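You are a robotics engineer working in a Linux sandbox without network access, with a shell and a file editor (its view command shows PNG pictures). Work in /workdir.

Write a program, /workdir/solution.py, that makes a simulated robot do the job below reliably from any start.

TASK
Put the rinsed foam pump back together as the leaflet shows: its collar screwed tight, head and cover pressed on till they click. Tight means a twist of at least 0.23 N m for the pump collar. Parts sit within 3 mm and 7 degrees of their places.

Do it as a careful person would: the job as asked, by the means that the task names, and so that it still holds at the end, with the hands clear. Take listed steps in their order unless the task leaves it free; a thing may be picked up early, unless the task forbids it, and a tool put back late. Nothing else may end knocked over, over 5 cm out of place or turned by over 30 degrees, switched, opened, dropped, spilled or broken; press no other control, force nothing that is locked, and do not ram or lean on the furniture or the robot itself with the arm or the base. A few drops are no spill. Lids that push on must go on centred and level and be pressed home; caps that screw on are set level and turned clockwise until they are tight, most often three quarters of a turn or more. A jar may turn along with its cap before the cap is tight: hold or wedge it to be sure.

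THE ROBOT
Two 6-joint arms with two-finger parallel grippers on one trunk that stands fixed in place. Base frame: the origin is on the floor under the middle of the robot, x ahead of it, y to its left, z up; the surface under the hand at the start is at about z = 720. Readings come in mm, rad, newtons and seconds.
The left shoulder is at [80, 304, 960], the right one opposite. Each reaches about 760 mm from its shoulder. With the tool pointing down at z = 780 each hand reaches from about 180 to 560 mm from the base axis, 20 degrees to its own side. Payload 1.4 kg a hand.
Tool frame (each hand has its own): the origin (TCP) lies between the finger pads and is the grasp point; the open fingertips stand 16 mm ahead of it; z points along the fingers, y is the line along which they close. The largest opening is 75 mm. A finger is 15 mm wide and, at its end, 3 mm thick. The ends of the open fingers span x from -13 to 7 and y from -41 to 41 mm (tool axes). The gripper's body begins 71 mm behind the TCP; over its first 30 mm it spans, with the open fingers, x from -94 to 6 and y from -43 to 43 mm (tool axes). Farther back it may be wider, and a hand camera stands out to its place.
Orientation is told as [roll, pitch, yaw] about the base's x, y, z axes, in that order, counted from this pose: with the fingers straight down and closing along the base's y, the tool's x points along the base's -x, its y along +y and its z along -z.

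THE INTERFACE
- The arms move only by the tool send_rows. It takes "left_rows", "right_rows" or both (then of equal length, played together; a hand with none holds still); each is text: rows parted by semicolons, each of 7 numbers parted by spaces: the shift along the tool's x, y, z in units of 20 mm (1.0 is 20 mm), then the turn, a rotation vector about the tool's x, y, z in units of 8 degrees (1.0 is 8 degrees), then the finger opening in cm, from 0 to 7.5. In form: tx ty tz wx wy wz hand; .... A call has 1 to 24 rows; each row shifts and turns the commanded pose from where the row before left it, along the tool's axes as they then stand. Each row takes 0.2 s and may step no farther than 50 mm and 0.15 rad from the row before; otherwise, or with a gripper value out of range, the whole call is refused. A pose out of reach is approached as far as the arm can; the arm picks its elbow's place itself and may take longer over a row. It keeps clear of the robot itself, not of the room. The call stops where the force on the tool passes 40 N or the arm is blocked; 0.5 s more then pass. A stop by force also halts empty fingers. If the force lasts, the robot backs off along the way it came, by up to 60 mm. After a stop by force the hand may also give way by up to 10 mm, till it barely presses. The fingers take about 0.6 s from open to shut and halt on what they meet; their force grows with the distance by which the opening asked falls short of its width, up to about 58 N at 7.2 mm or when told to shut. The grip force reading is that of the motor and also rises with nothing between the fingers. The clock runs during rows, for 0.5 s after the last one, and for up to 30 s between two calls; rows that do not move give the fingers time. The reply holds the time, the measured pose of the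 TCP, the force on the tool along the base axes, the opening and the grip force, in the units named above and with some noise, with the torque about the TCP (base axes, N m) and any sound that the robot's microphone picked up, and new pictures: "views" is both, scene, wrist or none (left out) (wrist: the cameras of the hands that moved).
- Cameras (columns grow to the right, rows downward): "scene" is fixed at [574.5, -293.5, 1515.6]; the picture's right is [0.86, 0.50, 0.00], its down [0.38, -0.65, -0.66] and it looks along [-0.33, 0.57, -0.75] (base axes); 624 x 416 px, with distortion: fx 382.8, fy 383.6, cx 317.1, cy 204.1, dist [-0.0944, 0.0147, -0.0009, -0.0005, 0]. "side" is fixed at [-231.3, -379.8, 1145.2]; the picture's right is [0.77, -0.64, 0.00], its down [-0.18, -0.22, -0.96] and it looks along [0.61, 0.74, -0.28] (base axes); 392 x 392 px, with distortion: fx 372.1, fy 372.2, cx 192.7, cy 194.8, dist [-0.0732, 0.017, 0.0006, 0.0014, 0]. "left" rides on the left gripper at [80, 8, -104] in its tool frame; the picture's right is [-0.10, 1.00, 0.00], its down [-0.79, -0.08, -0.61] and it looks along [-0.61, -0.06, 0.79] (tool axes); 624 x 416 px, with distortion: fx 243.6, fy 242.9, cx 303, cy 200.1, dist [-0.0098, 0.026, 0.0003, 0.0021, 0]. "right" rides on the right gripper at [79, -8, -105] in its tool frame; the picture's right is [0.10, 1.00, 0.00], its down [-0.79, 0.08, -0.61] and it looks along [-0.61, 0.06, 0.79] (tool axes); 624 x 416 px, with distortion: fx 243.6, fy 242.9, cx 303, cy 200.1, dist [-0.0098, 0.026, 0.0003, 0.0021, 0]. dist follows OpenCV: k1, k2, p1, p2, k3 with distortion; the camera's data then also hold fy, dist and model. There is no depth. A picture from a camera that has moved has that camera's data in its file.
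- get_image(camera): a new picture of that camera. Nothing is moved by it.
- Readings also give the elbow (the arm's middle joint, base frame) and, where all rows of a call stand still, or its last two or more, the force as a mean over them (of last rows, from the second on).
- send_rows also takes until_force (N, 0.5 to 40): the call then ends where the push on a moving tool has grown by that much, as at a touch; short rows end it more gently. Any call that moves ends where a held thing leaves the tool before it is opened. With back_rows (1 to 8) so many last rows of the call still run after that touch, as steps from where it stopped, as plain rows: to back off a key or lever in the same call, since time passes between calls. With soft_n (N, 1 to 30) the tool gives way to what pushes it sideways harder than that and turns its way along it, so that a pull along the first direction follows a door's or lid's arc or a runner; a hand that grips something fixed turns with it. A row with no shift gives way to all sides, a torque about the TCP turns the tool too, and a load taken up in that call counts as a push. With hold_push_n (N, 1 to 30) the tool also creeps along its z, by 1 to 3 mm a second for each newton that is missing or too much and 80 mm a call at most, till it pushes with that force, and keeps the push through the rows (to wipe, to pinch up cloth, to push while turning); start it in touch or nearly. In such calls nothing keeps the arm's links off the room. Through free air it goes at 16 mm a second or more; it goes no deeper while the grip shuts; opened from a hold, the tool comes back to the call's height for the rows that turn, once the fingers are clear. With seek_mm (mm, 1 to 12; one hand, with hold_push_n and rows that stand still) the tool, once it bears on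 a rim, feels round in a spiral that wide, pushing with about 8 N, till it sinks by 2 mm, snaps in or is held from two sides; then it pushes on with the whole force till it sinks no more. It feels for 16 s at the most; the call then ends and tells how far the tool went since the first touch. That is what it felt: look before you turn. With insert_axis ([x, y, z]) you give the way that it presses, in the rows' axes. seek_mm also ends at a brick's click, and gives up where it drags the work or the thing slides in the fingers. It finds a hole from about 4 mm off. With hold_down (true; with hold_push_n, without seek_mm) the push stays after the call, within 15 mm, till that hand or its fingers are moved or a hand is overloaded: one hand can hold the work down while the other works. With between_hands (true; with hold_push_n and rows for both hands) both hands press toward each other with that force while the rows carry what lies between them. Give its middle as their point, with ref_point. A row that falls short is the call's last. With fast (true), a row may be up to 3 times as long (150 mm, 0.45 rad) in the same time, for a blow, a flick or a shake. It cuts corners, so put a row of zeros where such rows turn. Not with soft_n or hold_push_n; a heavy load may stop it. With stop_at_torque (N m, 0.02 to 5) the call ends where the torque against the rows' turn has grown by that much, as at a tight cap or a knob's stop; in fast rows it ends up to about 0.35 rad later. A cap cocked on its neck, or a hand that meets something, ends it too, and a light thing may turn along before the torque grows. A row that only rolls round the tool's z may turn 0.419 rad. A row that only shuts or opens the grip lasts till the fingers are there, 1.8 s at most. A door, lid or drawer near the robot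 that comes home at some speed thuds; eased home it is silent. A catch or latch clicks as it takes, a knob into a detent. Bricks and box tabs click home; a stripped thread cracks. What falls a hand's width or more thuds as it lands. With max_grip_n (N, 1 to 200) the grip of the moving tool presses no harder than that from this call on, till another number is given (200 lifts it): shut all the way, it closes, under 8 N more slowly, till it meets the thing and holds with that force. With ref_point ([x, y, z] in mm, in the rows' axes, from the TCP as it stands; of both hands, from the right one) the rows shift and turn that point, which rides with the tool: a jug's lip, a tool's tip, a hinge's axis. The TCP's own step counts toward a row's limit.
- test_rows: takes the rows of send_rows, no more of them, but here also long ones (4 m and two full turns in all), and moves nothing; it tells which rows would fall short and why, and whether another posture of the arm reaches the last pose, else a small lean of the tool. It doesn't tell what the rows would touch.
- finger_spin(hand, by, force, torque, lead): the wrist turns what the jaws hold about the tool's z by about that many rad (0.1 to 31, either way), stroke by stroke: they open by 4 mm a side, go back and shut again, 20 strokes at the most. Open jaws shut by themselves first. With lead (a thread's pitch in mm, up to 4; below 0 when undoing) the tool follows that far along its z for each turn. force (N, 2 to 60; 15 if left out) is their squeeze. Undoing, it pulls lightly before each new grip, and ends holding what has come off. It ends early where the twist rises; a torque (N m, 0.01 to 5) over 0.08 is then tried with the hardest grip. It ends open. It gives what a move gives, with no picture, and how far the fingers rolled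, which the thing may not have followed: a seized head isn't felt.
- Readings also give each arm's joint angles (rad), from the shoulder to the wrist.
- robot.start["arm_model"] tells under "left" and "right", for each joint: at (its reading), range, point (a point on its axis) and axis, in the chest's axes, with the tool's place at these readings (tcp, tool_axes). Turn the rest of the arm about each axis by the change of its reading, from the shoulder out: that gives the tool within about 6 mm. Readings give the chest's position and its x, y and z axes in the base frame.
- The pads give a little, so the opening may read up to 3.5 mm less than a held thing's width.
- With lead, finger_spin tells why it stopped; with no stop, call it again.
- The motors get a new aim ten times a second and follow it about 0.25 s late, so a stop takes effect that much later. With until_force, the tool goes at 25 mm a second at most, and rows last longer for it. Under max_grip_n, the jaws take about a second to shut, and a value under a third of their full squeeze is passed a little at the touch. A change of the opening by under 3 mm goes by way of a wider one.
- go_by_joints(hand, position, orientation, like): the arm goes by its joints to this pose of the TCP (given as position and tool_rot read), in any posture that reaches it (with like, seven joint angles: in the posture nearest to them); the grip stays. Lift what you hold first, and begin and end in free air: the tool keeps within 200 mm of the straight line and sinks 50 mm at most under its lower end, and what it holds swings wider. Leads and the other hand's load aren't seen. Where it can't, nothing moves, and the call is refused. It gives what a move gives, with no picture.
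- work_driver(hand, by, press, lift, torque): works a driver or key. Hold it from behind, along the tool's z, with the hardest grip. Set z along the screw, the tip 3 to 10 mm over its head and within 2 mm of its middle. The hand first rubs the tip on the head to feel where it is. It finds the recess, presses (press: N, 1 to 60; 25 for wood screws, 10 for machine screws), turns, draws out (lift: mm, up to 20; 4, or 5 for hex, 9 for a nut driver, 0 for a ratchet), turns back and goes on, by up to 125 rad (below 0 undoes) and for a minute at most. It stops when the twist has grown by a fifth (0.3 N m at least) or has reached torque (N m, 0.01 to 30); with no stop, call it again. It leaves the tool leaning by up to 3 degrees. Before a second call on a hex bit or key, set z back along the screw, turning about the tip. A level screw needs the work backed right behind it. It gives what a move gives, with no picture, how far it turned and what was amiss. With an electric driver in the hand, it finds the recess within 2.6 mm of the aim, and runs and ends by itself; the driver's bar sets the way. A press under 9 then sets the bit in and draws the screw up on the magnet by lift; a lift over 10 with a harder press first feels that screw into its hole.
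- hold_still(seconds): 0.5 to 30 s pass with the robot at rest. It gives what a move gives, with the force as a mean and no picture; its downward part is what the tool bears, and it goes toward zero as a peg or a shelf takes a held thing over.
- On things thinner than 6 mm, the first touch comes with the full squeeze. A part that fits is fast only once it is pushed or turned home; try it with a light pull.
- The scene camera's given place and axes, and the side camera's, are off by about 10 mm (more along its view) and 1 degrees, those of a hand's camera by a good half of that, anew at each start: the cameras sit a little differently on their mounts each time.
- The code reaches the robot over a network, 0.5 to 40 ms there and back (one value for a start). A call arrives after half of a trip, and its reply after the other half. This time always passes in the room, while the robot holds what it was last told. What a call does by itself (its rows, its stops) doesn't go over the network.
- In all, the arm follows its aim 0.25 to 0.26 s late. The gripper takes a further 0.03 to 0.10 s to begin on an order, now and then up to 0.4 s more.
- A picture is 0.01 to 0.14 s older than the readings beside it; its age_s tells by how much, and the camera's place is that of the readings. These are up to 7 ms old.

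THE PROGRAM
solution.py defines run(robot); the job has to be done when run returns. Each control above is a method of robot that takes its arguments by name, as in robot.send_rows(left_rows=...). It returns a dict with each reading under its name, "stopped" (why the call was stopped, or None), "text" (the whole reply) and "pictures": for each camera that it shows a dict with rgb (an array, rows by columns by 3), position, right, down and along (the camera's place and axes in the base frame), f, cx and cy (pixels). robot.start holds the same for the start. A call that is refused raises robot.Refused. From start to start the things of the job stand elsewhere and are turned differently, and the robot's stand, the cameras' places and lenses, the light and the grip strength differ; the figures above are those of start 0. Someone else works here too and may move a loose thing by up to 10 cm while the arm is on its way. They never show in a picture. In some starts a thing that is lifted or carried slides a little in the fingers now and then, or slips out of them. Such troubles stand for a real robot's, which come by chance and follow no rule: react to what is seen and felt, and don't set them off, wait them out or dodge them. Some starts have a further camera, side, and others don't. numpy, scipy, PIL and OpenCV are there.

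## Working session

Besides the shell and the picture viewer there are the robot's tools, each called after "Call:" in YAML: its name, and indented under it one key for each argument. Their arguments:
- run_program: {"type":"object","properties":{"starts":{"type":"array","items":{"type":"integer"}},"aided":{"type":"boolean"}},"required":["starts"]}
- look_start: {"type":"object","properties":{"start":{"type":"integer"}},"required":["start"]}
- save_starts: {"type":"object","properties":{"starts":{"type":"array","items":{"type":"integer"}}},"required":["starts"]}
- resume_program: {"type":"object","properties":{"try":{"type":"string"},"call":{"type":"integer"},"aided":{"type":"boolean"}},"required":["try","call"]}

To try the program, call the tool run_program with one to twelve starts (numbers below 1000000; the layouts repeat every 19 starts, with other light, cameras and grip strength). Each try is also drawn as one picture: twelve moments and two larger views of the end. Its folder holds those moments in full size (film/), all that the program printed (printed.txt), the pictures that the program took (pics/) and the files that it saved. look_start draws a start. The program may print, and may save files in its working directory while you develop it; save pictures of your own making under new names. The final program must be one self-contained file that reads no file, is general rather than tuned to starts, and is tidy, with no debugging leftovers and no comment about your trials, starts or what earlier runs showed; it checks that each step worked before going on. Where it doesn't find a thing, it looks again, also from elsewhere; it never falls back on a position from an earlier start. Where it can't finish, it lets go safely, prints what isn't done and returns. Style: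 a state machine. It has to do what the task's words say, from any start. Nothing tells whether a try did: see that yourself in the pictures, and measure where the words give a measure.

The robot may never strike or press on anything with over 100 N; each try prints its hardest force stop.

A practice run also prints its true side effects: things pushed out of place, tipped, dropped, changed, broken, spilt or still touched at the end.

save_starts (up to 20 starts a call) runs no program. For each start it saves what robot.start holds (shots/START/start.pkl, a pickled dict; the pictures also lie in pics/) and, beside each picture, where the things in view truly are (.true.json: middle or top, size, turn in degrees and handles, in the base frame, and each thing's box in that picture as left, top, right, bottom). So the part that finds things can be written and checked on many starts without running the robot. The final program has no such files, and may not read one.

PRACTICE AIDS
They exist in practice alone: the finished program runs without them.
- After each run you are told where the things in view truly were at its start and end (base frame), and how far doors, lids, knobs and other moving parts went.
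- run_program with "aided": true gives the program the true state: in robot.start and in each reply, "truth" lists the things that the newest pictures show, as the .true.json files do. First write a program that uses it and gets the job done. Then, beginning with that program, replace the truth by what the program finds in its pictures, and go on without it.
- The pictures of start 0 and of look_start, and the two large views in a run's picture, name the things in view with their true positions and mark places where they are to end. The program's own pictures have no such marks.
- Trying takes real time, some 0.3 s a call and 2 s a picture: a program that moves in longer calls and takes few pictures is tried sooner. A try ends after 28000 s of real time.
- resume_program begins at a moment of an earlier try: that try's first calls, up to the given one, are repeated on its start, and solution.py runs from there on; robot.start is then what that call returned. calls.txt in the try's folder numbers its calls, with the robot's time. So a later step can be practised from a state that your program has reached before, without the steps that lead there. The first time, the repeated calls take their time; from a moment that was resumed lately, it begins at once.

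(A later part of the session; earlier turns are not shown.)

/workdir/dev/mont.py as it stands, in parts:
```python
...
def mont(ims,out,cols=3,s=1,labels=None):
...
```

Call:
run_program:
  starts: [224,225,226,227,228,229,230,231,232,233,234,235]

```text
start 224: the program ran to its end; ended at 933 s after 647 calls; force stops 0; side effects: none; picture: runs/065_start224/film.png
truly, at the start (base frame, mm): pump bottle middle [487.0, 238.0, 779.0], turned 179.0 degrees; pump barrel middle [247.0, 151.0, 732.0], turned 63.0 degrees; pump spring middle [237.0, 20.0, 738.0], turned 51.0 degrees; valve pin middle [321.0, 323.0, 748.0], turned -84.0 degrees; pump piston middle [350.0, 447.0, 743.0], turned -43.0 degrees; foam mesh middle [192.0, 322.0, 730.0], turned -166.0 degrees; pump collar middle [396.0, 148.0, 735.0], turned 127.0 degrees; pump head middle [315.0, -4.0, 734.0], turned 125.0 degrees; pump cover middle [406.0, -40.0, 747.0], turned -113.0 degrees; filter housing middle [305.0, -145.0, 785.0], turned -90.0 degrees; parts holder middle [366.0, 328.0, 762.0], turned -84.0 degrees; filter housing middle [393.0, -145.0, 785.0], turned -90.0 degrees; sediment cartridge middle [305.0, -240.0, 777.0], turned -90.0 degrees; filter housing middle [481.0, -145.0, 785.0], turned -90.0 degrees; drip grid middle [227.0, -200.0, 733.0], turned -90.0 degrees; carbon cartridge middle [393.0, -240.0, 777.0], turned -90.0 degrees
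truly, at the end (base frame, mm): pump bottle middle [312.0, 164.0, 779.0], turned -4.0 degrees; pump barrel middle [312.0, 164.0, 789.0], turned -94.0 degrees; pump spring middle [311.0, 164.0, 800.0], turned 19.0 degrees; valve pin middle [311.0, 164.0, 815.0], turned 96.0 degrees; pump piston middle [312.0, 164.0, 844.0], turned -174.0 degrees; foam mesh middle [312.0, 164.0, 868.0], turned -139.0 degrees; pump collar middle [312.0, 164.0, 841.0], turned 144.0 degrees; pump head middle [313.0, 166.0, 872.0], turned 145.0 degrees; pump cover middle [312.0, 164.0, 867.0], turned -73.0 degrees; sediment cartridge middle [305.0, -240.0, 777.0], turned -90.0 degrees; carbon cartridge middle [393.0, -240.0, 777.0], turned -90.0 degrees; seal ring middle [245.0, -352.0, 734.0], turned -90.0 degrees; filter housing middle [305.0, -145.0, 785.0], turned -90.0 degrees; parts holder middle [366.0, 328.0, 762.0], turned -84.0 degrees; seal ring middle [245.0, -440.0, 734.0], turned -90.0 degrees; drip grid middle [227.0, -200.0, 733.0], turned -90.0 degrees
The pump is assembled.

start 225: the program ran to its end; ended at 1282 s after 642 calls; force stops 0; side effects: none; picture: runs/065_start225/film.png
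truly, at the start (base frame, mm): pump bottle middle [396.0, 244.0, 779.0], turned 10.0 degrees; pump barrel middle [430.0, 389.0, 734.0], turned 157.0 degrees; pump spring middle [303.0, 271.0, 738.0], turned 4.0 degrees; valve pin middle [257.0, 349.0, 748.0], turned -89.0 degrees; pump piston middle [281.0, 457.0, 743.0], turned 83.0 degrees; foam mesh middle [297.0, 229.0, 730.0], turned -146.0 degrees; pump collar middle [353.0, -18.0, 735.0], turned -46.0 degrees; pump head middle [226.0, 181.0, 734.0], turned 65.0 degrees; pump cover middle [219.0, 81.0, 747.0], turned -112.0 degrees; filter housing middle [255.0, -145.0, 785.0], turned -90.0 degrees; filter housing middle [343.0, -145.0, 785.0], turned -90.0 degrees; filter housing middle [431.0, -145.0, 785.0], turned -90.0 degrees; parts holder middle [302.0, 349.0, 762.0], turned -89.0 degrees; sediment cartridge middle [255.0, -240.0, 777.0], turned -90.0 degrees; carbon cartridge middle [343.0, -240.0, 777.0], turned -90.0 degrees; drip grid middle [177.0, -200.0, 733.0], turned -90.0 degrees
truly, at the end (base frame, mm): pump bottle middle [396.0, 244.0, 779.0], turned 10.0 degrees; pump barrel middle [395.0, 245.0, 789.0], turned 31.0 degrees; pump spring middle [395.0, 246.0, 800.0], turned 85.0 degrees; valve pin middle [395.0, 246.0, 815.0], turned 151.0 degrees; pump piston middle [341.0, 122.0, 743.0], turned -41.0 degrees; foam mesh middle [297.0, 229.0, 730.0], turned -146.0 degrees; pump collar middle [342.0, 121.0, 735.0], turned -56.0 degrees; pump head middle [226.0, 181.0, 734.0], turned 65.0 degrees; pump cover middle [219.0, 81.0, 747.0], turned -112.0 degrees; sediment cartridge middle [255.0, -240.0, 777.0], turned -90.0 degrees; carbon cartridge middle [343.0, -240.0, 777.0], turned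 -90.0 degrees; parts holder middle [301.0, 349.0, 762.0], turned -89.0 degrees; seal ring middle [195.0, -352.0, 734.0], turned -90.0 degrees; filter housing middle [255.0, -145.0, 785.0], turned -90.0 degrees; filter housing middle [343.0, -145.0, 785.0], turned -90.0 degrees; ceramic cartridge middle [431.0, -240.0, 777.0], turned -90.0 degrees
setback: the piston is not where it was
setback: the piston is no longer seated
setback: the piston is not on the pump
setback: the piston is nowhere to be seen
setback: the piston is not on the pump
setback: the piston is nowhere to be seen
setback: the piston is not on the pump
setback: the piston is nowhere to be seen
setback: the piston is not on the pump
setback: the piston is nowhere to be seen
Not done: the piston is not fitted; the collar is not fitted; the mesh is not fitted; the head is not fitted; the cover is not fitted; the collar is not tight

start 226: the program ran to its end; ended at 787 s after 511 calls; force stops 0; side effects: none; picture: runs/065_start226/film.png
truly, at the start (base frame, mm): pump bottle middle [296.0, 210.0, 779.0], turned 71.0 degrees; pump barrel middle [406.0, 444.0, 732.0], turned -48.0 degrees; pump spring middle [228.0, 423.0, 738.0], turned -150.0 degrees; valve pin middle [332.0, 310.0, 748.0], turned -87.0 degrees; pump piston middle [479.0, -18.0, 743.0], turned 152.0 degrees; foam mesh middle [448.0, 440.0, 730.0], turned 50.0 degrees; pump collar middle [383.0, 180.0, 735.0], turned 96.0 degrees; pump head middle [496.0, 212.0, 734.0], turned -9.0 degrees; pump cover middle [344.0, 58.0, 747.0], turned -173.0 degrees; filter housing middle [305.0, -145.0, 785.0], turned -90.0 degrees; parts holder middle [377.0, 313.0, 762.0], turned -87.0 degrees; filter housing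 middle [393.0, -145.0, 785.0], turned -90.0 degrees; filter housing middle [481.0, -145.0, 785.0], turned -90.0 degrees; drip grid middle [227.0, -200.0, 733.0], turned -90.0 degrees; sediment cartridge middle [305.0, -240.0, 777.0], turned -90.0 degrees; carbon cartridge middle [393.0, -240.0, 777.0], turned -90.0 degrees
truly, at the end (base frame, mm): pump bottle middle [340.0, 177.0, 779.0], turned 28.0 degrees; pump barrel middle [340.0, 176.0, 789.0], turned -63.0 degrees; valve pin middle [340.0, 177.0, 815.0], turned -81.0 degrees; pump piston middle [340.0, 176.0, 844.0], turned 63.0 degrees; pump collar middle [340.0, 177.0, 841.0], turned -172.0 degrees; pump head middle [341.0, 174.0, 872.0], turned 31.0 degrees; pump cover middle [340.0, 177.0, 867.0], turned -143.0 degrees; sediment cartridge middle [305.0, -240.0, 777.0], turned -90.0 degrees; seal ring middle [245.0, -352.0, 734.0], turned -90.0 degrees; carbon cartridge middle [393.0, -240.0, 777.0], turned -90.0 degrees; filter housing middle [305.0, -145.0, 785.0], turned -90.0 degrees; seal ring middle [245.0, -440.0, 734.0], turned -90.0 degrees; parts holder middle [376.0, 313.0, 762.0], turned -87.0 degrees; drip grid middle [227.0, -200.0, 733.0], turned -90.0 degrees; seal rest middle [245.0, -440.0, 726.0], turned -90.0 degrees; filter housing middle [393.0, -145.0, 785.0], turned -90.0 degrees
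The pump is assembled.

start 227: the program ran to its end; ended at 850 s after 550 calls; force stops 0; side effects: none; picture: runs/065_start227/film.png
truly, at the start (base frame, mm): pump bottle middle [318.0, 224.0, 779.0], turned -6.0 degrees; pump barrel middle [417.0, 309.0, 732.0], turned 2.0 degrees; pump spring middle [232.0, 177.0, 738.0], turned -170.0 degrees; valve pin middle [241.0, 338.0, 748.0], turned -108.0 degrees; pump piston middle [386.0, -27.0, 743.0], turned 170.0 degrees; foam mesh middle [412.0, 147.0, 730.0], turned 117.0 degrees; pump collar middle [231.0, -111.0, 735.0], turned 165.0 degrees; pump head middle [217.0, 52.0, 734.0], turned 94.0 degrees; pump cover middle [335.0, 121.0, 747.0], turned -152.0 degrees; parts holder middle [284.0, 324.0, 762.0], turned -108.0 degrees; filter housing middle [255.0, -195.0, 785.0], turned -90.0 degrees; filter housing middle [343.0, -195.0, 785.0], turned -90.0 degrees; filter housing middle [431.0, -195.0, 785.0], turned -90.0 degrees; sediment cartridge middle [255.0, -290.0, 777.0], turned -90.0 degrees; leaflet middle [571.0, 207.0, 853.0], turned -89.0 degrees; carbon cartridge middle [343.0, -290.0, 777.0], turned -90.0 degrees
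truly, at the end (base frame, mm): pump bottle middle [251.0, 221.0, 779.0], turned -102.0 degrees; pump barrel middle [251.0, 221.0, 789.0], turned -132.0 degrees; pump spring middle [250.0, 221.0, 800.0], turned -159.0 degrees; valve pin middle [251.0, 221.0, 815.0], turned 93.0 degrees; pump piston middle [251.0, 222.0, 844.0], turned 54.0 degrees; foam mesh middle [251.0, 221.0, 868.0], turned 66.0 degrees; pump collar middle [251.0, 221.0, 841.0], turned -78.0 degrees; pump head middle [253.0, 223.0, 872.0], turned 118.0 degrees; pump cover middle [251.0, 221.0, 867.0], turned -63.0 degrees; sediment cartridge middle [255.0, -290.0, 777.0], turned -90.0 degrees; carbon cartridge middle [343.0, -290.0, 777.0], turned -90.0 degrees; filter housing middle [255.0, -195.0, 785.0], turned -90.0 degrees; filter housing middle [343.0, -195.0, 785.0], turned -90.0 degrees; parts holder middle [284.0, 324.0, 762.0], turned -108.0 degrees; ceramic cartridge middle [431.0, -290.0, 777.0], turned -90.0 degrees; seal ring middle [195.0, -402.0, 734.0], turned -90.0 degrees
setback: the head is not where it was
setback: the head's nozzle would be between the fingers
The pump is assembled.

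start 228: the program ran to its end; ended at 1735 s after 968 calls; force stops 0; side effects: none; picture: runs/065_start228/film.png
truly, at the start (base frame, mm): pump bottle middle [304.0, 473.0, 779.0], turned -115.0 degrees; pump barrel middle [323.0, 160.0, 732.0], turned 41.0 degrees; pump spring middle [424.0, 113.0, 738.0], turned -70.0 degrees; valve pin middle [326.0, 352.0, 748.0], turned -91.0 degrees; pump piston middle [365.0, 242.0, 743.0], turned 177.0 degrees; foam mesh middle [466.0, 169.0, 730.0], turned 177.0 degrees; pump collar middle [322.0, -2.0, 735.0], turned 162.0 degrees; pump head middle [410.0, 204.0, 734.0], turned 0.0 degrees; pump cover middle [468.0, -52.0, 747.0], turned 143.0 degrees; filter housing middle [305.0, -145.0, 785.0], turned -90.0 degrees; filter housing middle [393.0, -145.0, 785.0], turned -90.0 degrees; parts holder middle [371.0, 351.0, 762.0], turned -91.0 degrees; filter housing middle [481.0, -145.0, 785.0], turned -90.0 degrees; sediment cartridge middle [305.0, -240.0, 777.0], turned -90.0 degrees; drip grid middle [227.0, -200.0, 733.0], turned -90.0 degrees; carbon cartridge middle [393.0, -240.0, 777.0], turned -90.0 degrees
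truly, at the end (base frame, mm): pump bottle middle [288.0, 155.0, 779.0], turned 119.0 degrees; pump barrel middle [287.0, 155.0, 789.0], turned 72.0 degrees; pump spring middle [288.0, 155.0, 800.0], turned 67.0 degrees; valve pin middle [288.0, 154.0, 815.0], turned 78.0 degrees; pump piston middle [288.0, 155.0, 844.0], turned -3.0 degrees; foam mesh middle [288.0, 156.0, 868.0], turned 91.0 degrees; pump collar middle [288.0, 155.0, 841.0], turned 57.0 degrees; pump head middle [285.0, 155.0, 872.0], turned -80.0 degrees; pump cover middle [468.0, -52.0, 747.0], turned 143.0 degrees; sediment cartridge middle [305.0, -240.0, 777.0], turned -90.0 degrees; carbon cartridge middle [393.0, -240.0, 777.0], turned -90.0 degrees; seal ring middle [245.0, -352.0, 734.0], turned -90.0 degrees; filter housing middle [305.0, -145.0, 785.0], turned -90.0 degrees; parts holder middle [371.0, 351.0, 762.0], turned -90.0 degrees; filter housing middle [393.0, -145.0, 785.0], turned -90.0 degrees; drip grid middle [227.0, -200.0, 733.0], turned -90.0 degrees
setback: the cover is not where it was
setback: the cover is not where it was
setback: the cover is not where it was
setback: the cover is nowhere to be seen
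setback: the cover is not on the pump
setback: the cover is not where it was
setback: the cover is not where it was
setback: the cover is not where it was
setback: the cover is nowhere to be seen
setback: the cover is not on the pump
setback: the cover is not where it was
setback: the cover is not where it was
setback: the cover is not where it was
setback: the cover is nowhere to be seen
Not done: the cover is not fitted

start 229: the program ran to its end; ended at 891 s after 628 calls; force stops 0; side effects: none; picture: runs/065_start229/film.png
truly, at the start (base frame, mm): pump bottle middle [359.0, 243.0, 779.0], turned 179.0 degrees; pump barrel middle [485.0, 110.0, 732.0], turned 159.0 degrees; pump spring middle [446.0, 186.0, 738.0], turned 9.0 degrees; valve pin middle [269.0, 320.0, 748.0], turned -90.0 degrees; pump piston middle [222.0, 76.0, 743.0], turned 68.0 degrees; foam mesh middle [460.0, 220.0, 730.0], turned 6.0 degrees; pump collar middle [343.0, 1.0, 735.0], turned -54.0 degrees; pump head middle [243.0, 224.0, 734.0], turned -130.0 degrees; pump cover middle [385.0, 134.0, 747.0], turned 10.0 degrees; filter housing middle [305.0, -145.0, 785.0], turned -90.0 degrees; parts holder middle [314.0, 320.0, 762.0], turned -90.0 degrees; filter housing middle [393.0, -145.0, 785.0], turned -90.0 degrees; filter housing middle [481.0, -145.0, 785.0], turned -90.0 degrees; sediment cartridge middle [305.0, -240.0, 777.0], turned -90.0 degrees; drip grid middle [227.0, -200.0, 733.0], turned -90.0 degrees; carbon cartridge middle [393.0, -240.0, 777.0], turned -90.0 degrees
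truly, at the end (base frame, mm): pump bottle middle [263.0, 109.0, 779.0], turned 66.0 degrees; pump barrel middle [263.0, 110.0, 789.0], turned 67.0 degrees; pump spring middle [262.0, 110.0, 800.0], turned -132.0 degrees; foam mesh middle [263.0, 109.0, 868.0], turned 4.0 degrees; pump collar middle [263.0, 109.0, 841.0], turned -7.0 degrees; pump head middle [261.0, 108.0, 872.0], turned -50.0 degrees; pump cover middle [263.0, 109.0, 867.0], turned 51.0 degrees; sediment cartridge middle [305.0, -240.0, 777.0], turned -90.0 degrees; parts holder middle [314.0, 320.0, 762.0], turned -90.0 degrees; seal ring middle [245.0, -352.0, 734.0], turned -90.0 degrees; carbon cartridge middle [393.0, -240.0, 777.0], turned -90.0 degrees; filter housing middle [305.0, -145.0, 785.0], turned -90.0 degrees; seal ring middle [245.0, -440.0, 734.0], turned -90.0 degrees; drip grid middle [227.0, -200.0, 733.0], turned -90.0 degrees; filter housing middle [393.0, -145.0, 785.0], turned -90.0 degrees; seal rest middle [245.0, -440.0, 726.0], turned -90.0 degrees
setback: the piston is not seated
setback: the head's nozzle would be between the fingers
The pump is assembled.

start 230: the program ran to its end; ended at 848 s after 548 calls; force stops 0; side effects: none; picture: runs/065_start230/film.png
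truly, at the start (base frame, mm): pump bottle middle [386.0, 217.0, 779.0], turned 45.0 degrees; pump barrel middle [270.0, 161.0, 732.0], turned 179.0 degrees; pump spring middle [469.0, 184.0, 738.0], turned 3.0 degrees; valve pin middle [350.0, 364.0, 748.0], turned -80.0 degrees; pump piston middle [472.0, 104.0, 743.0], turned 70.0 degrees; foam mesh middle [485.0, 232.0, 730.0], turned -112.0 degrees; pump collar middle [388.0, 67.0, 735.0], turned 160.0 degrees; pump head middle [334.0, -25.0, 734.0], turned -24.0 degrees; pump cover middle [260.0, 59.0, 747.0], turned 68.0 degrees; filter housing middle [305.0, -145.0, 785.0], turned -90.0 degrees; filter housing middle [393.0, -145.0, 785.0], turned -90.0 degrees; sediment cartridge middle [305.0, -240.0, 777.0], turned -90.0 degrees; drip grid middle [227.0, -200.0, 733.0], turned -90.0 degrees; filter housing middle [481.0, -145.0, 785.0], turned -90.0 degrees; parts holder middle [394.0, 372.0, 762.0], turned -80.0 degrees; carbon cartridge middle [393.0, -240.0, 777.0], turned -90.0 degrees
truly, at the end (base frame, mm): pump bottle middle [353.0, 163.0, 779.0], turned 109.0 degrees; pump barrel middle [353.0, 164.0, 789.0], turned -77.0 degrees; pump spring middle [353.0, 164.0, 800.0], turned 139.0 degrees; pump piston middle [353.0, 164.0, 844.0], turned 29.0 degrees; foam mesh middle [354.0, 164.0, 868.0], turned 6.0 degrees; pump collar middle [353.0, 163.0, 841.0], turned -3.0 degrees; pump head middle [352.0, 162.0, 872.0], turned -28.0 degrees; pump cover middle [353.0, 163.0, 867.0], turned 128.0 degrees; sediment cartridge middle [305.0, -240.0, 777.0], turned -90.0 degrees; seal ring middle [245.0, -352.0, 734.0], turned -90.0 degrees; carbon cartridge middle [393.0, -240.0, 777.0], turned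 -90.0 degrees; filter housing middle [305.0, -145.0, 785.0], turned -90.0 degrees; seal ring middle [245.0, -440.0, 734.0], turned -90.0 degrees; drip grid middle [227.0, -200.0, 733.0], turned -90.0 degrees; seal rest middle [245.0, -440.0, 726.0], turned -90.0 degrees; filter housing middle [393.0, -145.0, 785.0], turned -90.0 degrees
The pump is assembled.

start 231: the program ran to its end; ended at 797 s after 516 calls; force stops 0; side effects: none; picture: runs/065_start231/film.png
truly, at the start (base frame, mm): pump bottle middle [427.0, 452.0, 779.0], turned -139.0 degrees; pump barrel middle [541.0, 239.0, 732.0], turned -7.0 degrees; pump spring middle [343.0, 97.0, 738.0], turned 104.0 degrees; valve pin middle [311.0, 307.0, 748.0], turned -87.0 degrees; pump piston middle [517.0, 68.0, 743.0], turned -177.0 degrees; foam mesh middle [450.0, 241.0, 730.0], turned 119.0 degrees; pump collar middle [435.0, 172.0, 735.0], turned 77.0 degrees; pump head middle [438.0, 9.0, 734.0], turned 53.0 degrees; pump cover middle [328.0, 214.0, 747.0], turned -112.0 degrees; filter housing middle [355.0, -145.0, 785.0], turned -90.0 degrees; parts holder middle [356.0, 310.0, 762.0], turned -87.0 degrees; filter housing middle [443.0, -145.0, 785.0], turned -90.0 degrees; drip grid middle [277.0, -200.0, 733.0], turned -90.0 degrees; sediment cartridge middle [355.0, -240.0, 777.0], turned -90.0 degrees; filter housing middle [531.0, -145.0, 785.0], turned -90.0 degrees; carbon cartridge middle [443.0, -240.0, 777.0], turned -90.0 degrees
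truly, at the end (base frame, mm): pump bottle middle [331.0, 95.0, 779.0], turned 101.0 degrees; pump barrel middle [331.0, 94.0, 789.0], turned -138.0 degrees; pump spring middle [332.0, 94.0, 800.0], turned 57.0 degrees; valve pin middle [331.0, 94.0, 815.0], turned 160.0 degrees; pump piston middle [331.0, 95.0, 844.0], turned -14.0 degrees; foam mesh middle [331.0, 94.0, 868.0], turned -120.0 degrees; pump collar middle [331.0, 95.0, 841.0], turned 134.0 degrees; pump head middle [330.0, 92.0, 872.0], turned -9.0 degrees; pump cover middle [331.0, 95.0, 867.0], turned -131.0 degrees; sediment cartridge middle [355.0, -240.0, 777.0], turned -90.0 degrees; seal ring middle [295.0, -352.0, 734.0], turned -90.0 degrees; parts holder middle [356.0, 310.0, 762.0], turned -87.0 degrees; filter housing middle [355.0, -145.0, 785.0], turned -90.0 degrees; seal ring middle [295.0, -440.0, 734.0], turned -90.0 degrees; carbon cartridge middle [443.0, -240.0, 777.0], turned -90.0 degrees; drip grid middle [277.0, -200.0, 733.0], turned -90.0 degrees
The pump is assembled.

start 232: the program ran to its end; ended at 2160 s after 1234 calls; force stops 1, the hardest at 40 N; side effects: none; picture: runs/065_start232/film.png
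truly, at the start (base frame, mm): pump bottle middle [234.0, 232.0, 779.0], turned -176.0 degrees; pump barrel middle [430.0, 410.0, 732.0], turned 62.0 degrees; pump spring middle [266.0, 386.0, 738.0], turned -112.0 degrees; valve pin middle [270.0, 335.0, 748.0], turned -90.0 degrees; pump piston middle [395.0, 119.0, 743.0], turned 121.0 degrees; foam mesh middle [248.0, 47.0, 730.0], turned 60.0 degrees; pump collar middle [386.0, -51.0, 735.0], turned 79.0 degrees; pump head middle [327.0, 222.0, 734.0], turned 25.0 degrees; pump cover middle [306.0, 74.0, 747.0], turned -24.0 degrees; parts holder middle [315.0, 335.0, 762.0], turned -90.0 degrees; filter housing middle [255.0, -145.0, 785.0], turned -90.0 degrees; filter housing middle [343.0, -145.0, 785.0], turned -90.0 degrees; filter housing middle [431.0, -145.0, 785.0], turned -90.0 degrees; leaflet middle [589.0, 220.0, 853.0], turned -90.0 degrees; sediment cartridge middle [255.0, -240.0, 777.0], turned -90.0 degrees; carbon cartridge middle [343.0, -240.0, 777.0], turned -90.0 degrees
truly, at the end (base frame, mm): pump bottle middle [412.0, 148.0, 748.0], turned -18.0 degrees; pump barrel middle [415.0, 157.0, 748.0], turned 162.0 degrees; pump spring middle [418.0, 168.0, 747.0], turned 162.0 degrees; valve pin middle [423.0, 183.0, 746.0], turned -18.0 degrees; pump piston middle [433.0, 213.0, 748.0], turned -27.0 degrees; foam mesh middle [420.0, 170.0, 783.0], turned -70.0 degrees; pump collar middle [431.0, 207.0, 748.0], turned -18.0 degrees; pump head middle [281.0, 202.0, 734.0], turned -156.0 degrees; pump cover middle [306.0, 74.0, 747.0], turned -24.0 degrees; sediment cartridge middle [255.0, -240.0, 777.0], turned -90.0 degrees; carbon cartridge middle [343.0, -240.0, 777.0], turned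 -90.0 degrees; parts holder middle [315.0, 335.0, 762.0], turned -90.0 degrees; filter housing middle [255.0, -145.0, 785.0], turned -90.0 degrees; seal ring middle [195.0, -352.0, 734.0], turned -90.0 degrees; filter housing middle [343.0, -145.0, 785.0], turned -90.0 degrees; ceramic cartridge middle [431.0, -240.0, 777.0], turned -90.0 degrees
setback: the left arm could not get there
setback: the collar is not where it was
setback: the head is not where it was
setback: the mesh is no longer seated
setback: the mesh is not on the pump
setback: the mesh is not on the pump
setback: the mesh is not on the pump
setback: a finger met something at the mesh
setback: the mesh is not between the fingers
setback: the mesh is not between the fingers
setback: the mesh is not seen in the fingers
setback: the mesh is not on the pump
setback: the mesh is nowhere to be seen
setback: the mesh is not on the pump
setback: the mesh is nowhere to be seen
setback: the mesh is not on the pump
setback: the mesh is nowhere to be seen
Not done: the mesh is not fitted; the head is not fitted; the cover is not fitted

start 233: the program ran to its end; ended at 884 s after 551 calls; force stops 0; side effects: none; picture: runs/065_start233/film.png
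truly, at the start (base frame, mm): pump bottle middle [270.0, 229.0, 779.0], turned 5.0 degrees; pump barrel middle [377.0, 280.0, 734.0], turned 44.0 degrees; pump spring middle [412.0, 426.0, 738.0], turned 44.0 degrees; valve pin middle [267.0, 331.0, 748.0], turned -87.0 degrees; pump piston middle [431.0, 77.0, 743.0], turned 46.0 degrees; foam mesh middle [492.0, 165.0, 730.0], turned -135.0 degrees; pump collar middle [385.0, -60.0, 735.0], turned -146.0 degrees; pump head middle [409.0, 19.0, 734.0], turned 38.0 degrees; pump cover middle [369.0, 153.0, 747.0], turned 101.0 degrees; filter housing middle [305.0, -145.0, 785.0], turned -90.0 degrees; filter housing middle [393.0, -145.0, 785.0], turned -90.0 degrees; parts holder middle [312.0, 333.0, 762.0], turned -87.0 degrees; filter housing middle [481.0, -145.0, 785.0], turned -90.0 degrees; sediment cartridge middle [305.0, -240.0, 777.0], turned -90.0 degrees; drip grid middle [227.0, -200.0, 733.0], turned -90.0 degrees; carbon cartridge middle [393.0, -240.0, 777.0], turned -90.0 degrees
truly, at the end (base frame, mm): pump bottle middle [262.0, 71.0, 779.0], turned -51.0 degrees; pump barrel middle [262.0, 71.0, 789.0], turned -38.0 degrees; pump spring middle [262.0, 72.0, 800.0], turned -1.0 degrees; pump piston middle [262.0, 71.0, 844.0], turned 159.0 degrees; pump collar middle [262.0, 71.0, 841.0], turned -9.0 degrees; pump head middle [264.0, 73.0, 872.0], turned 119.0 degrees; pump cover middle [262.0, 71.0, 867.0], turned 141.0 degrees; sediment cartridge middle [305.0, -240.0, 777.0], turned -90.0 degrees; carbon cartridge middle [393.0, -240.0, 777.0], turned -90.0 degrees; parts holder middle [312.0, 333.0, 762.0], turned -87.0 degrees; seal ring middle [245.0, -352.0, 734.0], turned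 -90.0 degrees; filter housing middle [305.0, -145.0, 785.0], turned -90.0 degrees; seal ring middle [245.0, -440.0, 734.0], turned -90.0 degrees; filter housing middle [393.0, -145.0, 785.0], turned -90.0 degrees; drip grid middle [227.0, -200.0, 733.0], turned -90.0 degrees; seal rest middle [245.0, -440.0, 726.0], turned -90.0 degrees
setback: the piston is not where it was
setback: the head's nozzle would be between the fingers
The pump is assembled.

start 234: the program ran to its end; ended at 1002 s after 642 calls; force stops 0; side effects: none; picture: runs/065_start234/film.png
truly, at the start (base frame, mm): pump bottle middle [354.0, 456.0, 779.0], turned 85.0 degrees; pump barrel middle [504.0, 267.0, 732.0], turned 159.0 degrees; pump spring middle [306.0, 152.0, 738.0], turned 48.0 degrees; valve pin middle [320.0, 335.0, 748.0], turned -90.0 degrees; pump piston middle [439.0, 2.0, 743.0], turned 41.0 degrees; foam mesh middle [411.0, 252.0, 730.0], turned -80.0 degrees; pump collar middle [294.0, 224.0, 735.0], turned 142.0 degrees; pump head middle [328.0, 74.0, 734.0], turned -124.0 degrees; pump cover middle [463.0, 150.0, 747.0], turned 127.0 degrees; filter housing middle [305.0, -145.0, 785.0], turned -90.0 degrees; filter housing middle [393.0, -145.0, 785.0], turned -90.0 degrees; parts holder middle [365.0, 335.0, 762.0], turned -90.0 degrees; filter housing middle [481.0, -145.0, 785.0], turned -90.0 degrees; sediment cartridge middle [305.0, -240.0, 777.0], turned -90.0 degrees; drip grid middle [227.0, -200.0, 733.0], turned -90.0 degrees; carbon cartridge middle [393.0, -240.0, 777.0], turned -90.0 degrees
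truly, at the end (base frame, mm): pump bottle middle [306.0, 183.0, 779.0], turned 178.0 degrees; pump barrel middle [307.0, 183.0, 789.0], turned -4.0 degrees; pump spring middle [308.0, 183.0, 800.0], turned 62.0 degrees; foam mesh middle [307.0, 183.0, 868.0], turned -12.0 degrees; pump collar middle [306.0, 183.0, 841.0], turned -13.0 degrees; pump head middle [304.0, 184.0, 872.0], turned -109.0 degrees; pump cover middle [306.0, 183.0, 867.0], turned 175.0 degrees; sediment cartridge middle [305.0, -240.0, 777.0], turned -90.0 degrees; seal ring middle [245.0, -352.0, 734.0], turned -90.0 degrees; carbon cartridge middle [393.0, -240.0, 777.0], turned -90.0 degrees; filter housing middle [305.0, -145.0, 785.0], turned -90.0 degrees; drip grid middle [227.0, -200.0, 733.0], turned -90.0 degrees; seal ring middle [245.0, -440.0, 734.0], turned -90.0 degrees; parts holder middle [365.0, 335.0, 762.0], turned -90.0 degrees; filter housing middle [393.0, -145.0, 785.0], turned -90.0 degrees; seal rest middle [245.0, -440.0, 726.0], turned -90.0 degrees
setback: the barrel left the fingers
setback: the spring has moved
setback: the spring is not between the fingers
The pump is assembled.

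start 235: the program ran to its end; ended at 773 s after 488 calls; force stops 0; side effects: none; picture: runs/065_start235/film.png
truly, at the start (base frame, mm): pump bottle middle [261.0, 114.0, 779.0], turned 0.0 degrees; pump barrel middle [366.0, 183.0, 732.0], turned 179.0 degrees; pump spring middle [265.0, 47.0, 738.0], turned -64.0 degrees; valve pin middle [264.0, 313.0, 748.0], turned -79.0 degrees; pump piston middle [412.0, 162.0, 743.0], turned -105.0 degrees; foam mesh middle [240.0, 458.0, 730.0], turned -4.0 degrees; pump collar middle [452.0, 25.0, 735.0], turned -40.0 degrees; pump head middle [430.0, 227.0, 734.0], turned -24.0 degrees; pump cover middle [244.0, 210.0, 747.0], turned -108.0 degrees; filter housing middle [305.0, -145.0, 785.0], turned -90.0 degrees; parts holder middle [308.0, 321.0, 762.0], turned -79.0 degrees; filter housing middle [393.0, -145.0, 785.0], turned -90.0 degrees; filter housing middle [481.0, -145.0, 785.0], turned -90.0 degrees; sediment cartridge middle [305.0, -240.0, 777.0], turned -90.0 degrees; drip grid middle [227.0, -200.0, 733.0], turned -90.0 degrees; carbon cartridge middle [393.0, -240.0, 777.0], turned -90.0 degrees
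truly, at the end (base frame, mm): pump bottle middle [354.0, 132.0, 779.0], turned -86.0 degrees; pump barrel middle [354.0, 131.0, 789.0], turned -82.0 degrees; pump spring middle [355.0, 131.0, 800.0], turned -102.0 degrees; valve pin middle [354.0, 131.0, 815.0], turned 134.0 degrees; pump piston middle [354.0, 131.0, 844.0], turned 135.0 degrees; foam mesh middle [355.0, 132.0, 868.0], turned 24.0 degrees; pump collar middle [354.0, 132.0, 841.0], turned 18.0 degrees; pump head middle [352.0, 130.0, 872.0], turned -55.0 degrees; pump cover middle [354.0, 132.0, 867.0], turned -127.0 degrees; sediment cartridge middle [305.0, -240.0, 777.0], turned -90.0 degrees; seal ring middle [245.0, -352.0, 734.0], turned -90.0 degrees; parts holder middle [308.0, 321.0, 762.0], turned -79.0 degrees; carbon cartridge middle [393.0, -240.0, 777.0], turned -90.0 degrees; filter housing middle [305.0, -145.0, 785.0], turned -90.0 degrees; seal ring middle [245.0, -440.0, 734.0], turned -90.0 degrees; drip grid middle [227.0, -200.0, 733.0], turned -90.0 degrees
The pump is assembled.
```

```bash
cd /workdir/dev; cat mont.py; for s in 225 228 232; do echo $s; ls ../runs/065_start$s/pics | grep png | sed 's/_left.png/l/;s/_right.png/r/' | sort -n | tr '\n' ' '; echo; done; ls ../runs/065_start228/pics | tail -3; grep -n "^def locate" -A22 src/4_room.py;  grep -n "^def search(" -A42 src/4_room.py
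```

```text
import pickle,cv2,numpy as np,sys
def mont(ims,out,cols=3,s=1,labels=None):
    ims=[np.ascontiguousarray(i) for i in ims]
    ims=[cv2.resize(i,None,fx=s,fy=s,interpolation=cv2.INTER_CUBIC) for i in ims]
    H=max(i.shape[0] for i in ims);W=max(i.shape[1] for i in ims)
    ims=[cv2.copyMakeBorder(i,0,H-i.shape[0],0,W-i.shape[1],cv2.BORDER_CONSTANT) for i in ims]
    if labels:
        for i,l in zip(ims,labels): cv2.putText(i,str(l),(4,16),0,0.5,(0,255,255),1)
    while len(ims)%cols: ims.append(np.zeros_like(ims[0]))
    cv2.imwrite(out,np.vstack([np.hstack(ims[j:j+cols]) for j in range(0,len(ims),cols)]))
def load(f): return pickle.load(open(f,'rb'))
225
000_scene.png 000_side.png 000l 000r 007r 009r 012r 014r 017r 019r 022r 025l 028l 030l 033l 035l 038l 040l 043l 046l 053l 057l 061l 063l 084l 089l 094l 098l 101l 116l 116r 118l 118r 120l 120r 133l 133r 141l 146l 161l 161r 163l 163r 183l 188l 191l 206l 206r 208l 208r 230l 235l 240l 243l 248l 252l 255l 270l 270r 272l 272r 291l 291r 298l 300l 313l 313r 315l 315r 334l 334r 352l 357l 361l 361r 362l 362r 371l 375l 380l 384l 388l 394l 399l 404r 410l 415l 418l 422l 427l 430l 435r 441r 448l 452l 452r 453l 453r 461l 466l 470l 476l 481l 485l 489l 493l 499r 502r 507l 513r 519l 524l 528l 532l 538l 538r 539l 539r 548l 552l 557l 562l 566l 571l 574l 579r 585l 589l 594l 597l 601l 604l 610r 615l 621l 621r 622l 622r 629l 635l 639l 643l 648l 652l 657l 663l 668l 672l 677l 681l 687r 690r 693r 700l 
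228
000_scene.png 000_side.png 000l 000r 005r 008r 011r 013r 016r 018r 021r 024l 027l 029l 032l 034l 037l 039l 042l 044l 051l 056l 076l 081l 085l 089l 092l 104l 104r 107l 107r 111l 111r 130l 130r 138l 143l 158l 158r 160l 160r 181l 186l 190l 204l 204r 206l 206r 229l 233l 238l 253l 253r 255l 255r 272l 272r 278l 283l 296l 296r 300l 300r 325l 325r 349l 349r 357l 372l 390l 404l 404r 411l 421r 486l 486r 493l 496l 506l 506r 509l 509r 523l 523r 527l 532l 543l 543r 546l 546r 565l 565r 566l 566r 571l 576l 579l 584r 589l 595l 598l 603r 608l 613l 616l 622r 625r 629l 635r 642l 645l 648l 652l 655l 658l 663l 666l 669l 672l 677l 681l 688l 691l 691r 696l 700l 704r 709l 713l 717r 721l 725r 730l 735r 739r 743r 748l 753l 758l 762l 767r 772l 777l 780l 785r 790l 795l 799l 806r 810r 813r 818l 823r 829l 833l 836l 839l 844r 847r 852l 856l 861r 864r 868l 868r 872r 876r 880r 885l 890l 895l 898l 904r 909l 914l 917l 922r 927l 932l 935l 943r 947r 950r 954r 958r 961r 965l 968l 971l 974l 978l 982l 985l 988l 991l 994l 998r 1003l 1009r 1014l 1019l 1022l 1027l 1031l 
232
000_scene.png 000_side.png 000l 000r 006r 008r 011r 013r 016r 018r 021r 024l 027l 029l 032l 034l 037l 039l 042l 044l 049l 053l 074l 079l 084l 090l 095l 117l 122l 127l 131l 133l 147l 147r 150l 150r 155l 155r 186l 186r 190l 190r 192l 192r 202l 202r 209l 214l 230l 230r 232l 232r 253l 256l 261l 274l 274r 278l 278r 298l 302l 308l 322l 322r 324l 324r 343l 343r 351l 357l 361l 365l 368l 372l 385l 385r 390l 390r 412l 412r 420l 436l 450l 466l 466r 471l 483r 515l 515r 522l 525l 536l 536r 538l 538r 561l 561r 582l 582r 603l 603r 616l 616r 620l 626l 631l 636l 641l 646l 650l 655l 665l 665r 679l 683l 687l 687r 688l 688r 693l 697l 701l 705l 709l 712l 718l 732l 732r 734l 734r 749l 749r 750l 750r 758l 762l 767l 771l 775l 779l 785l 804l 807l 811l 814l 819l 834l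 834r 836l 836r 855l 855r 856l 856r 863l 867l 871l 876l 880l 884l 889l 895l 901l 906l 912l 923l 927l 931l 936l 940l 944l 947l 961l 966l 970l 975l 977l 989l 989r 997l 997r 1001l 1001r 1024l 1024r 1025l 1025r 1031l 1036l 1041r 1047l 1051l 1055l 1059l 1064l 1070l 1075r 1081l 1085l 1089l 1093l 1098l 1102l 1107r 1111r 1116l 1120l 1127l 1131l 1131r 1132l 1132r 1138l 1143l 1148l 1153l 1159r 1165l 1169l 1174l 1179l 1184l 1189l 1193l 1198l 1203l 1208l 1212l 1219l 1223l 1223r 1224l 1224r 1230l 1234l 1239l 1243l 1249r 1254l 1258l 1262l 1266l 1271l 1275l 1280r 1284r 1289l 1294l 1300r 
994_left.png
998_right.json
998_right.png
124:def locate(view, body, reach):
125-    """A body found anew in one picture, up to reach mm from where it is believed to be."""
126-    (moved,), _ = likeliest([sightings(view, [body], (), reach)], [(1,)], [(reach / 2, reach / 2, 2.5)])
127-    return refine([view], replace(body, middle=body.middle + moved))
128-
129-
130-def reconcile(views, body):
131-    """A find fitted to each view by itself, since their cameras may be some mm apart from where they seem."""
132-    each = [locate(view, body, 9) for view in views]
133-    return Body(body.kind, np.mean([seen.middle for seen in each], 0), unit(sum(seen.axis for seen in each)),
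134-                body.floor, np.mean([seen.score for seen in each]))
135-
136-
137-def standing_ways(room, kind, xy):
138-    """A part upright at xy: the way it is put ready and, close to the holder, on its plate."""
139-    by_holder = kind is not PIN and any(norm(np.maximum(np.abs((np.r_[xy, TABLE] - middle) @ axes) - half, 0)) < 12
140-                                        for middle, axes, half in room.blocks.get("holder", ()))
141-    return [as_laid_out(kind, xy)] + [standing(kind, xy, HOLDER_PLATE)] * by_holder
142-
143-
144-def scan(views, room, kind, region):
145-    """Rough places of a large upright part, the likeliest first."""
146-    (x0, y0), (x1, y1) = region
154:def search(views, room, kind, region, expected=None):
155-    """The best find of a part in a region of the table, or None. Less will do where it is expected."""
156-    def free(places, count):
157-        places = (xy for xy in places if room.is_free(np.r_[xy, TABLE + kind.radius], kind))
158-        return [(xy, nearest_views(views, room, standing(kind, xy))) for xy in islice(places, count)]
159-
160-    patches, found = free(spots(views, kind, region), 10), []
161-    shifts = grid(span(18, 2), span(18, 2), [0])
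162-    for xy, near in [] if kind is BARREL else free(scan(views, room, kind, region), 6) if kind.pale else patches:
163-        found += filter(room.has_room_for, [best_shift(near, body, shifts) for body in standing_ways(room, kind, xy)])
164-    if max((body.score for body in found), default=0) < (0.55 if kind.pale else 0.7):
165-        shifts = grid(span(15, 2.5), span(15, 2.5), [0])
166-        for xy, near in patches[:4]:
167-            found += filter(room.has_room_for, [best_shift(near[:4], body, shifts) for body in other_ways(kind, xy)])
168-    found = [body for body in found if sum(k is kind and norm(body.middle - at) < 12 for k, at in room.missed) < 3]
169-    found.sort(key=lambda body: body.score)
170-    found = found[-3:] + list({round(body.axis[2], 2): body for body in found[:-3]}.values())
171-    best, merit = None, -np.inf
172-    for body in found:
173-        near = nearest_views(views, room, body)
174-        body = refine(near, body)
175-        apart = reconcile(near, body) if len(views) == len(near) == 2 else body
176-        if apart.score + 0.06 * body.upright > merit:
177-            best, merit = max(body, apart, key=lambda body: body.score), apart.score + 0.06 * body.upright
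178-    if best is None:
179-        return None
180-    least = ({BOTTLE: 0.4, HEAD: 0.44} if best.upright else {SPRING: 0.58, COVER: 0.55, HEAD: 0.44}).get(kind, 0.48)
181-    if expected is not None and norm(best.middle - expected) < 15:
182-        least = 0.42 if kind.pale else 0.38
183-    return best if best.score > least else None
184-
185-
186-def search_neck(views, kind, foot, region):
187-    """The upright bottle, found by the barrel or the collar that sits on its neck, or None."""
188-    floor, shifts = BOTTLE.height * (kind is BARREL), grid(span(14, 2), span(14, 2), [0])
189-    found = [refine([view], best_shift([view], standing(kind, xy, foot, floor), shifts))
190-             for view in views[-2:] for xy in islice(spots([view], kind, region, BOTTLE.height + 6), 3)]
191-    best = max(found, key=lambda body: body.score, default=None)
192-    return replace(standing(BOTTLE, best.middle), score=best.score) if best and best.score > 0.48 else None
193-
194-
195-def search_askew(views, seated, pump):
196-    """The likeliest way in which a part leans in or on the pump's mouth, given how it should sit."""
```

```bash
cd /workdir/dev; cat > e1.py <<'E'
from mont import *
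def m(s,names,out):
    ims=[cv2.imread('/workdir/runs/065_start%d/pics/%s_%s.png'%(s,n[:-1],{'l':'left','r':'right'}[n[-1]])) for n in names.split()]
    mont(ims,out,3,1,names.split())
m(225,'315l 315r 334l 334r 352l 357l','/tmp/a.png')
m(232,'561l 561r 582l 582r 603l 603r 616l 616r 665l 665r 687l 687r','/tmp/b.png')
m(228,'571l 576l 595l 598l 613l 616l','/tmp/c.png')
E
python3 e1.py
```

```text
(no output)
```

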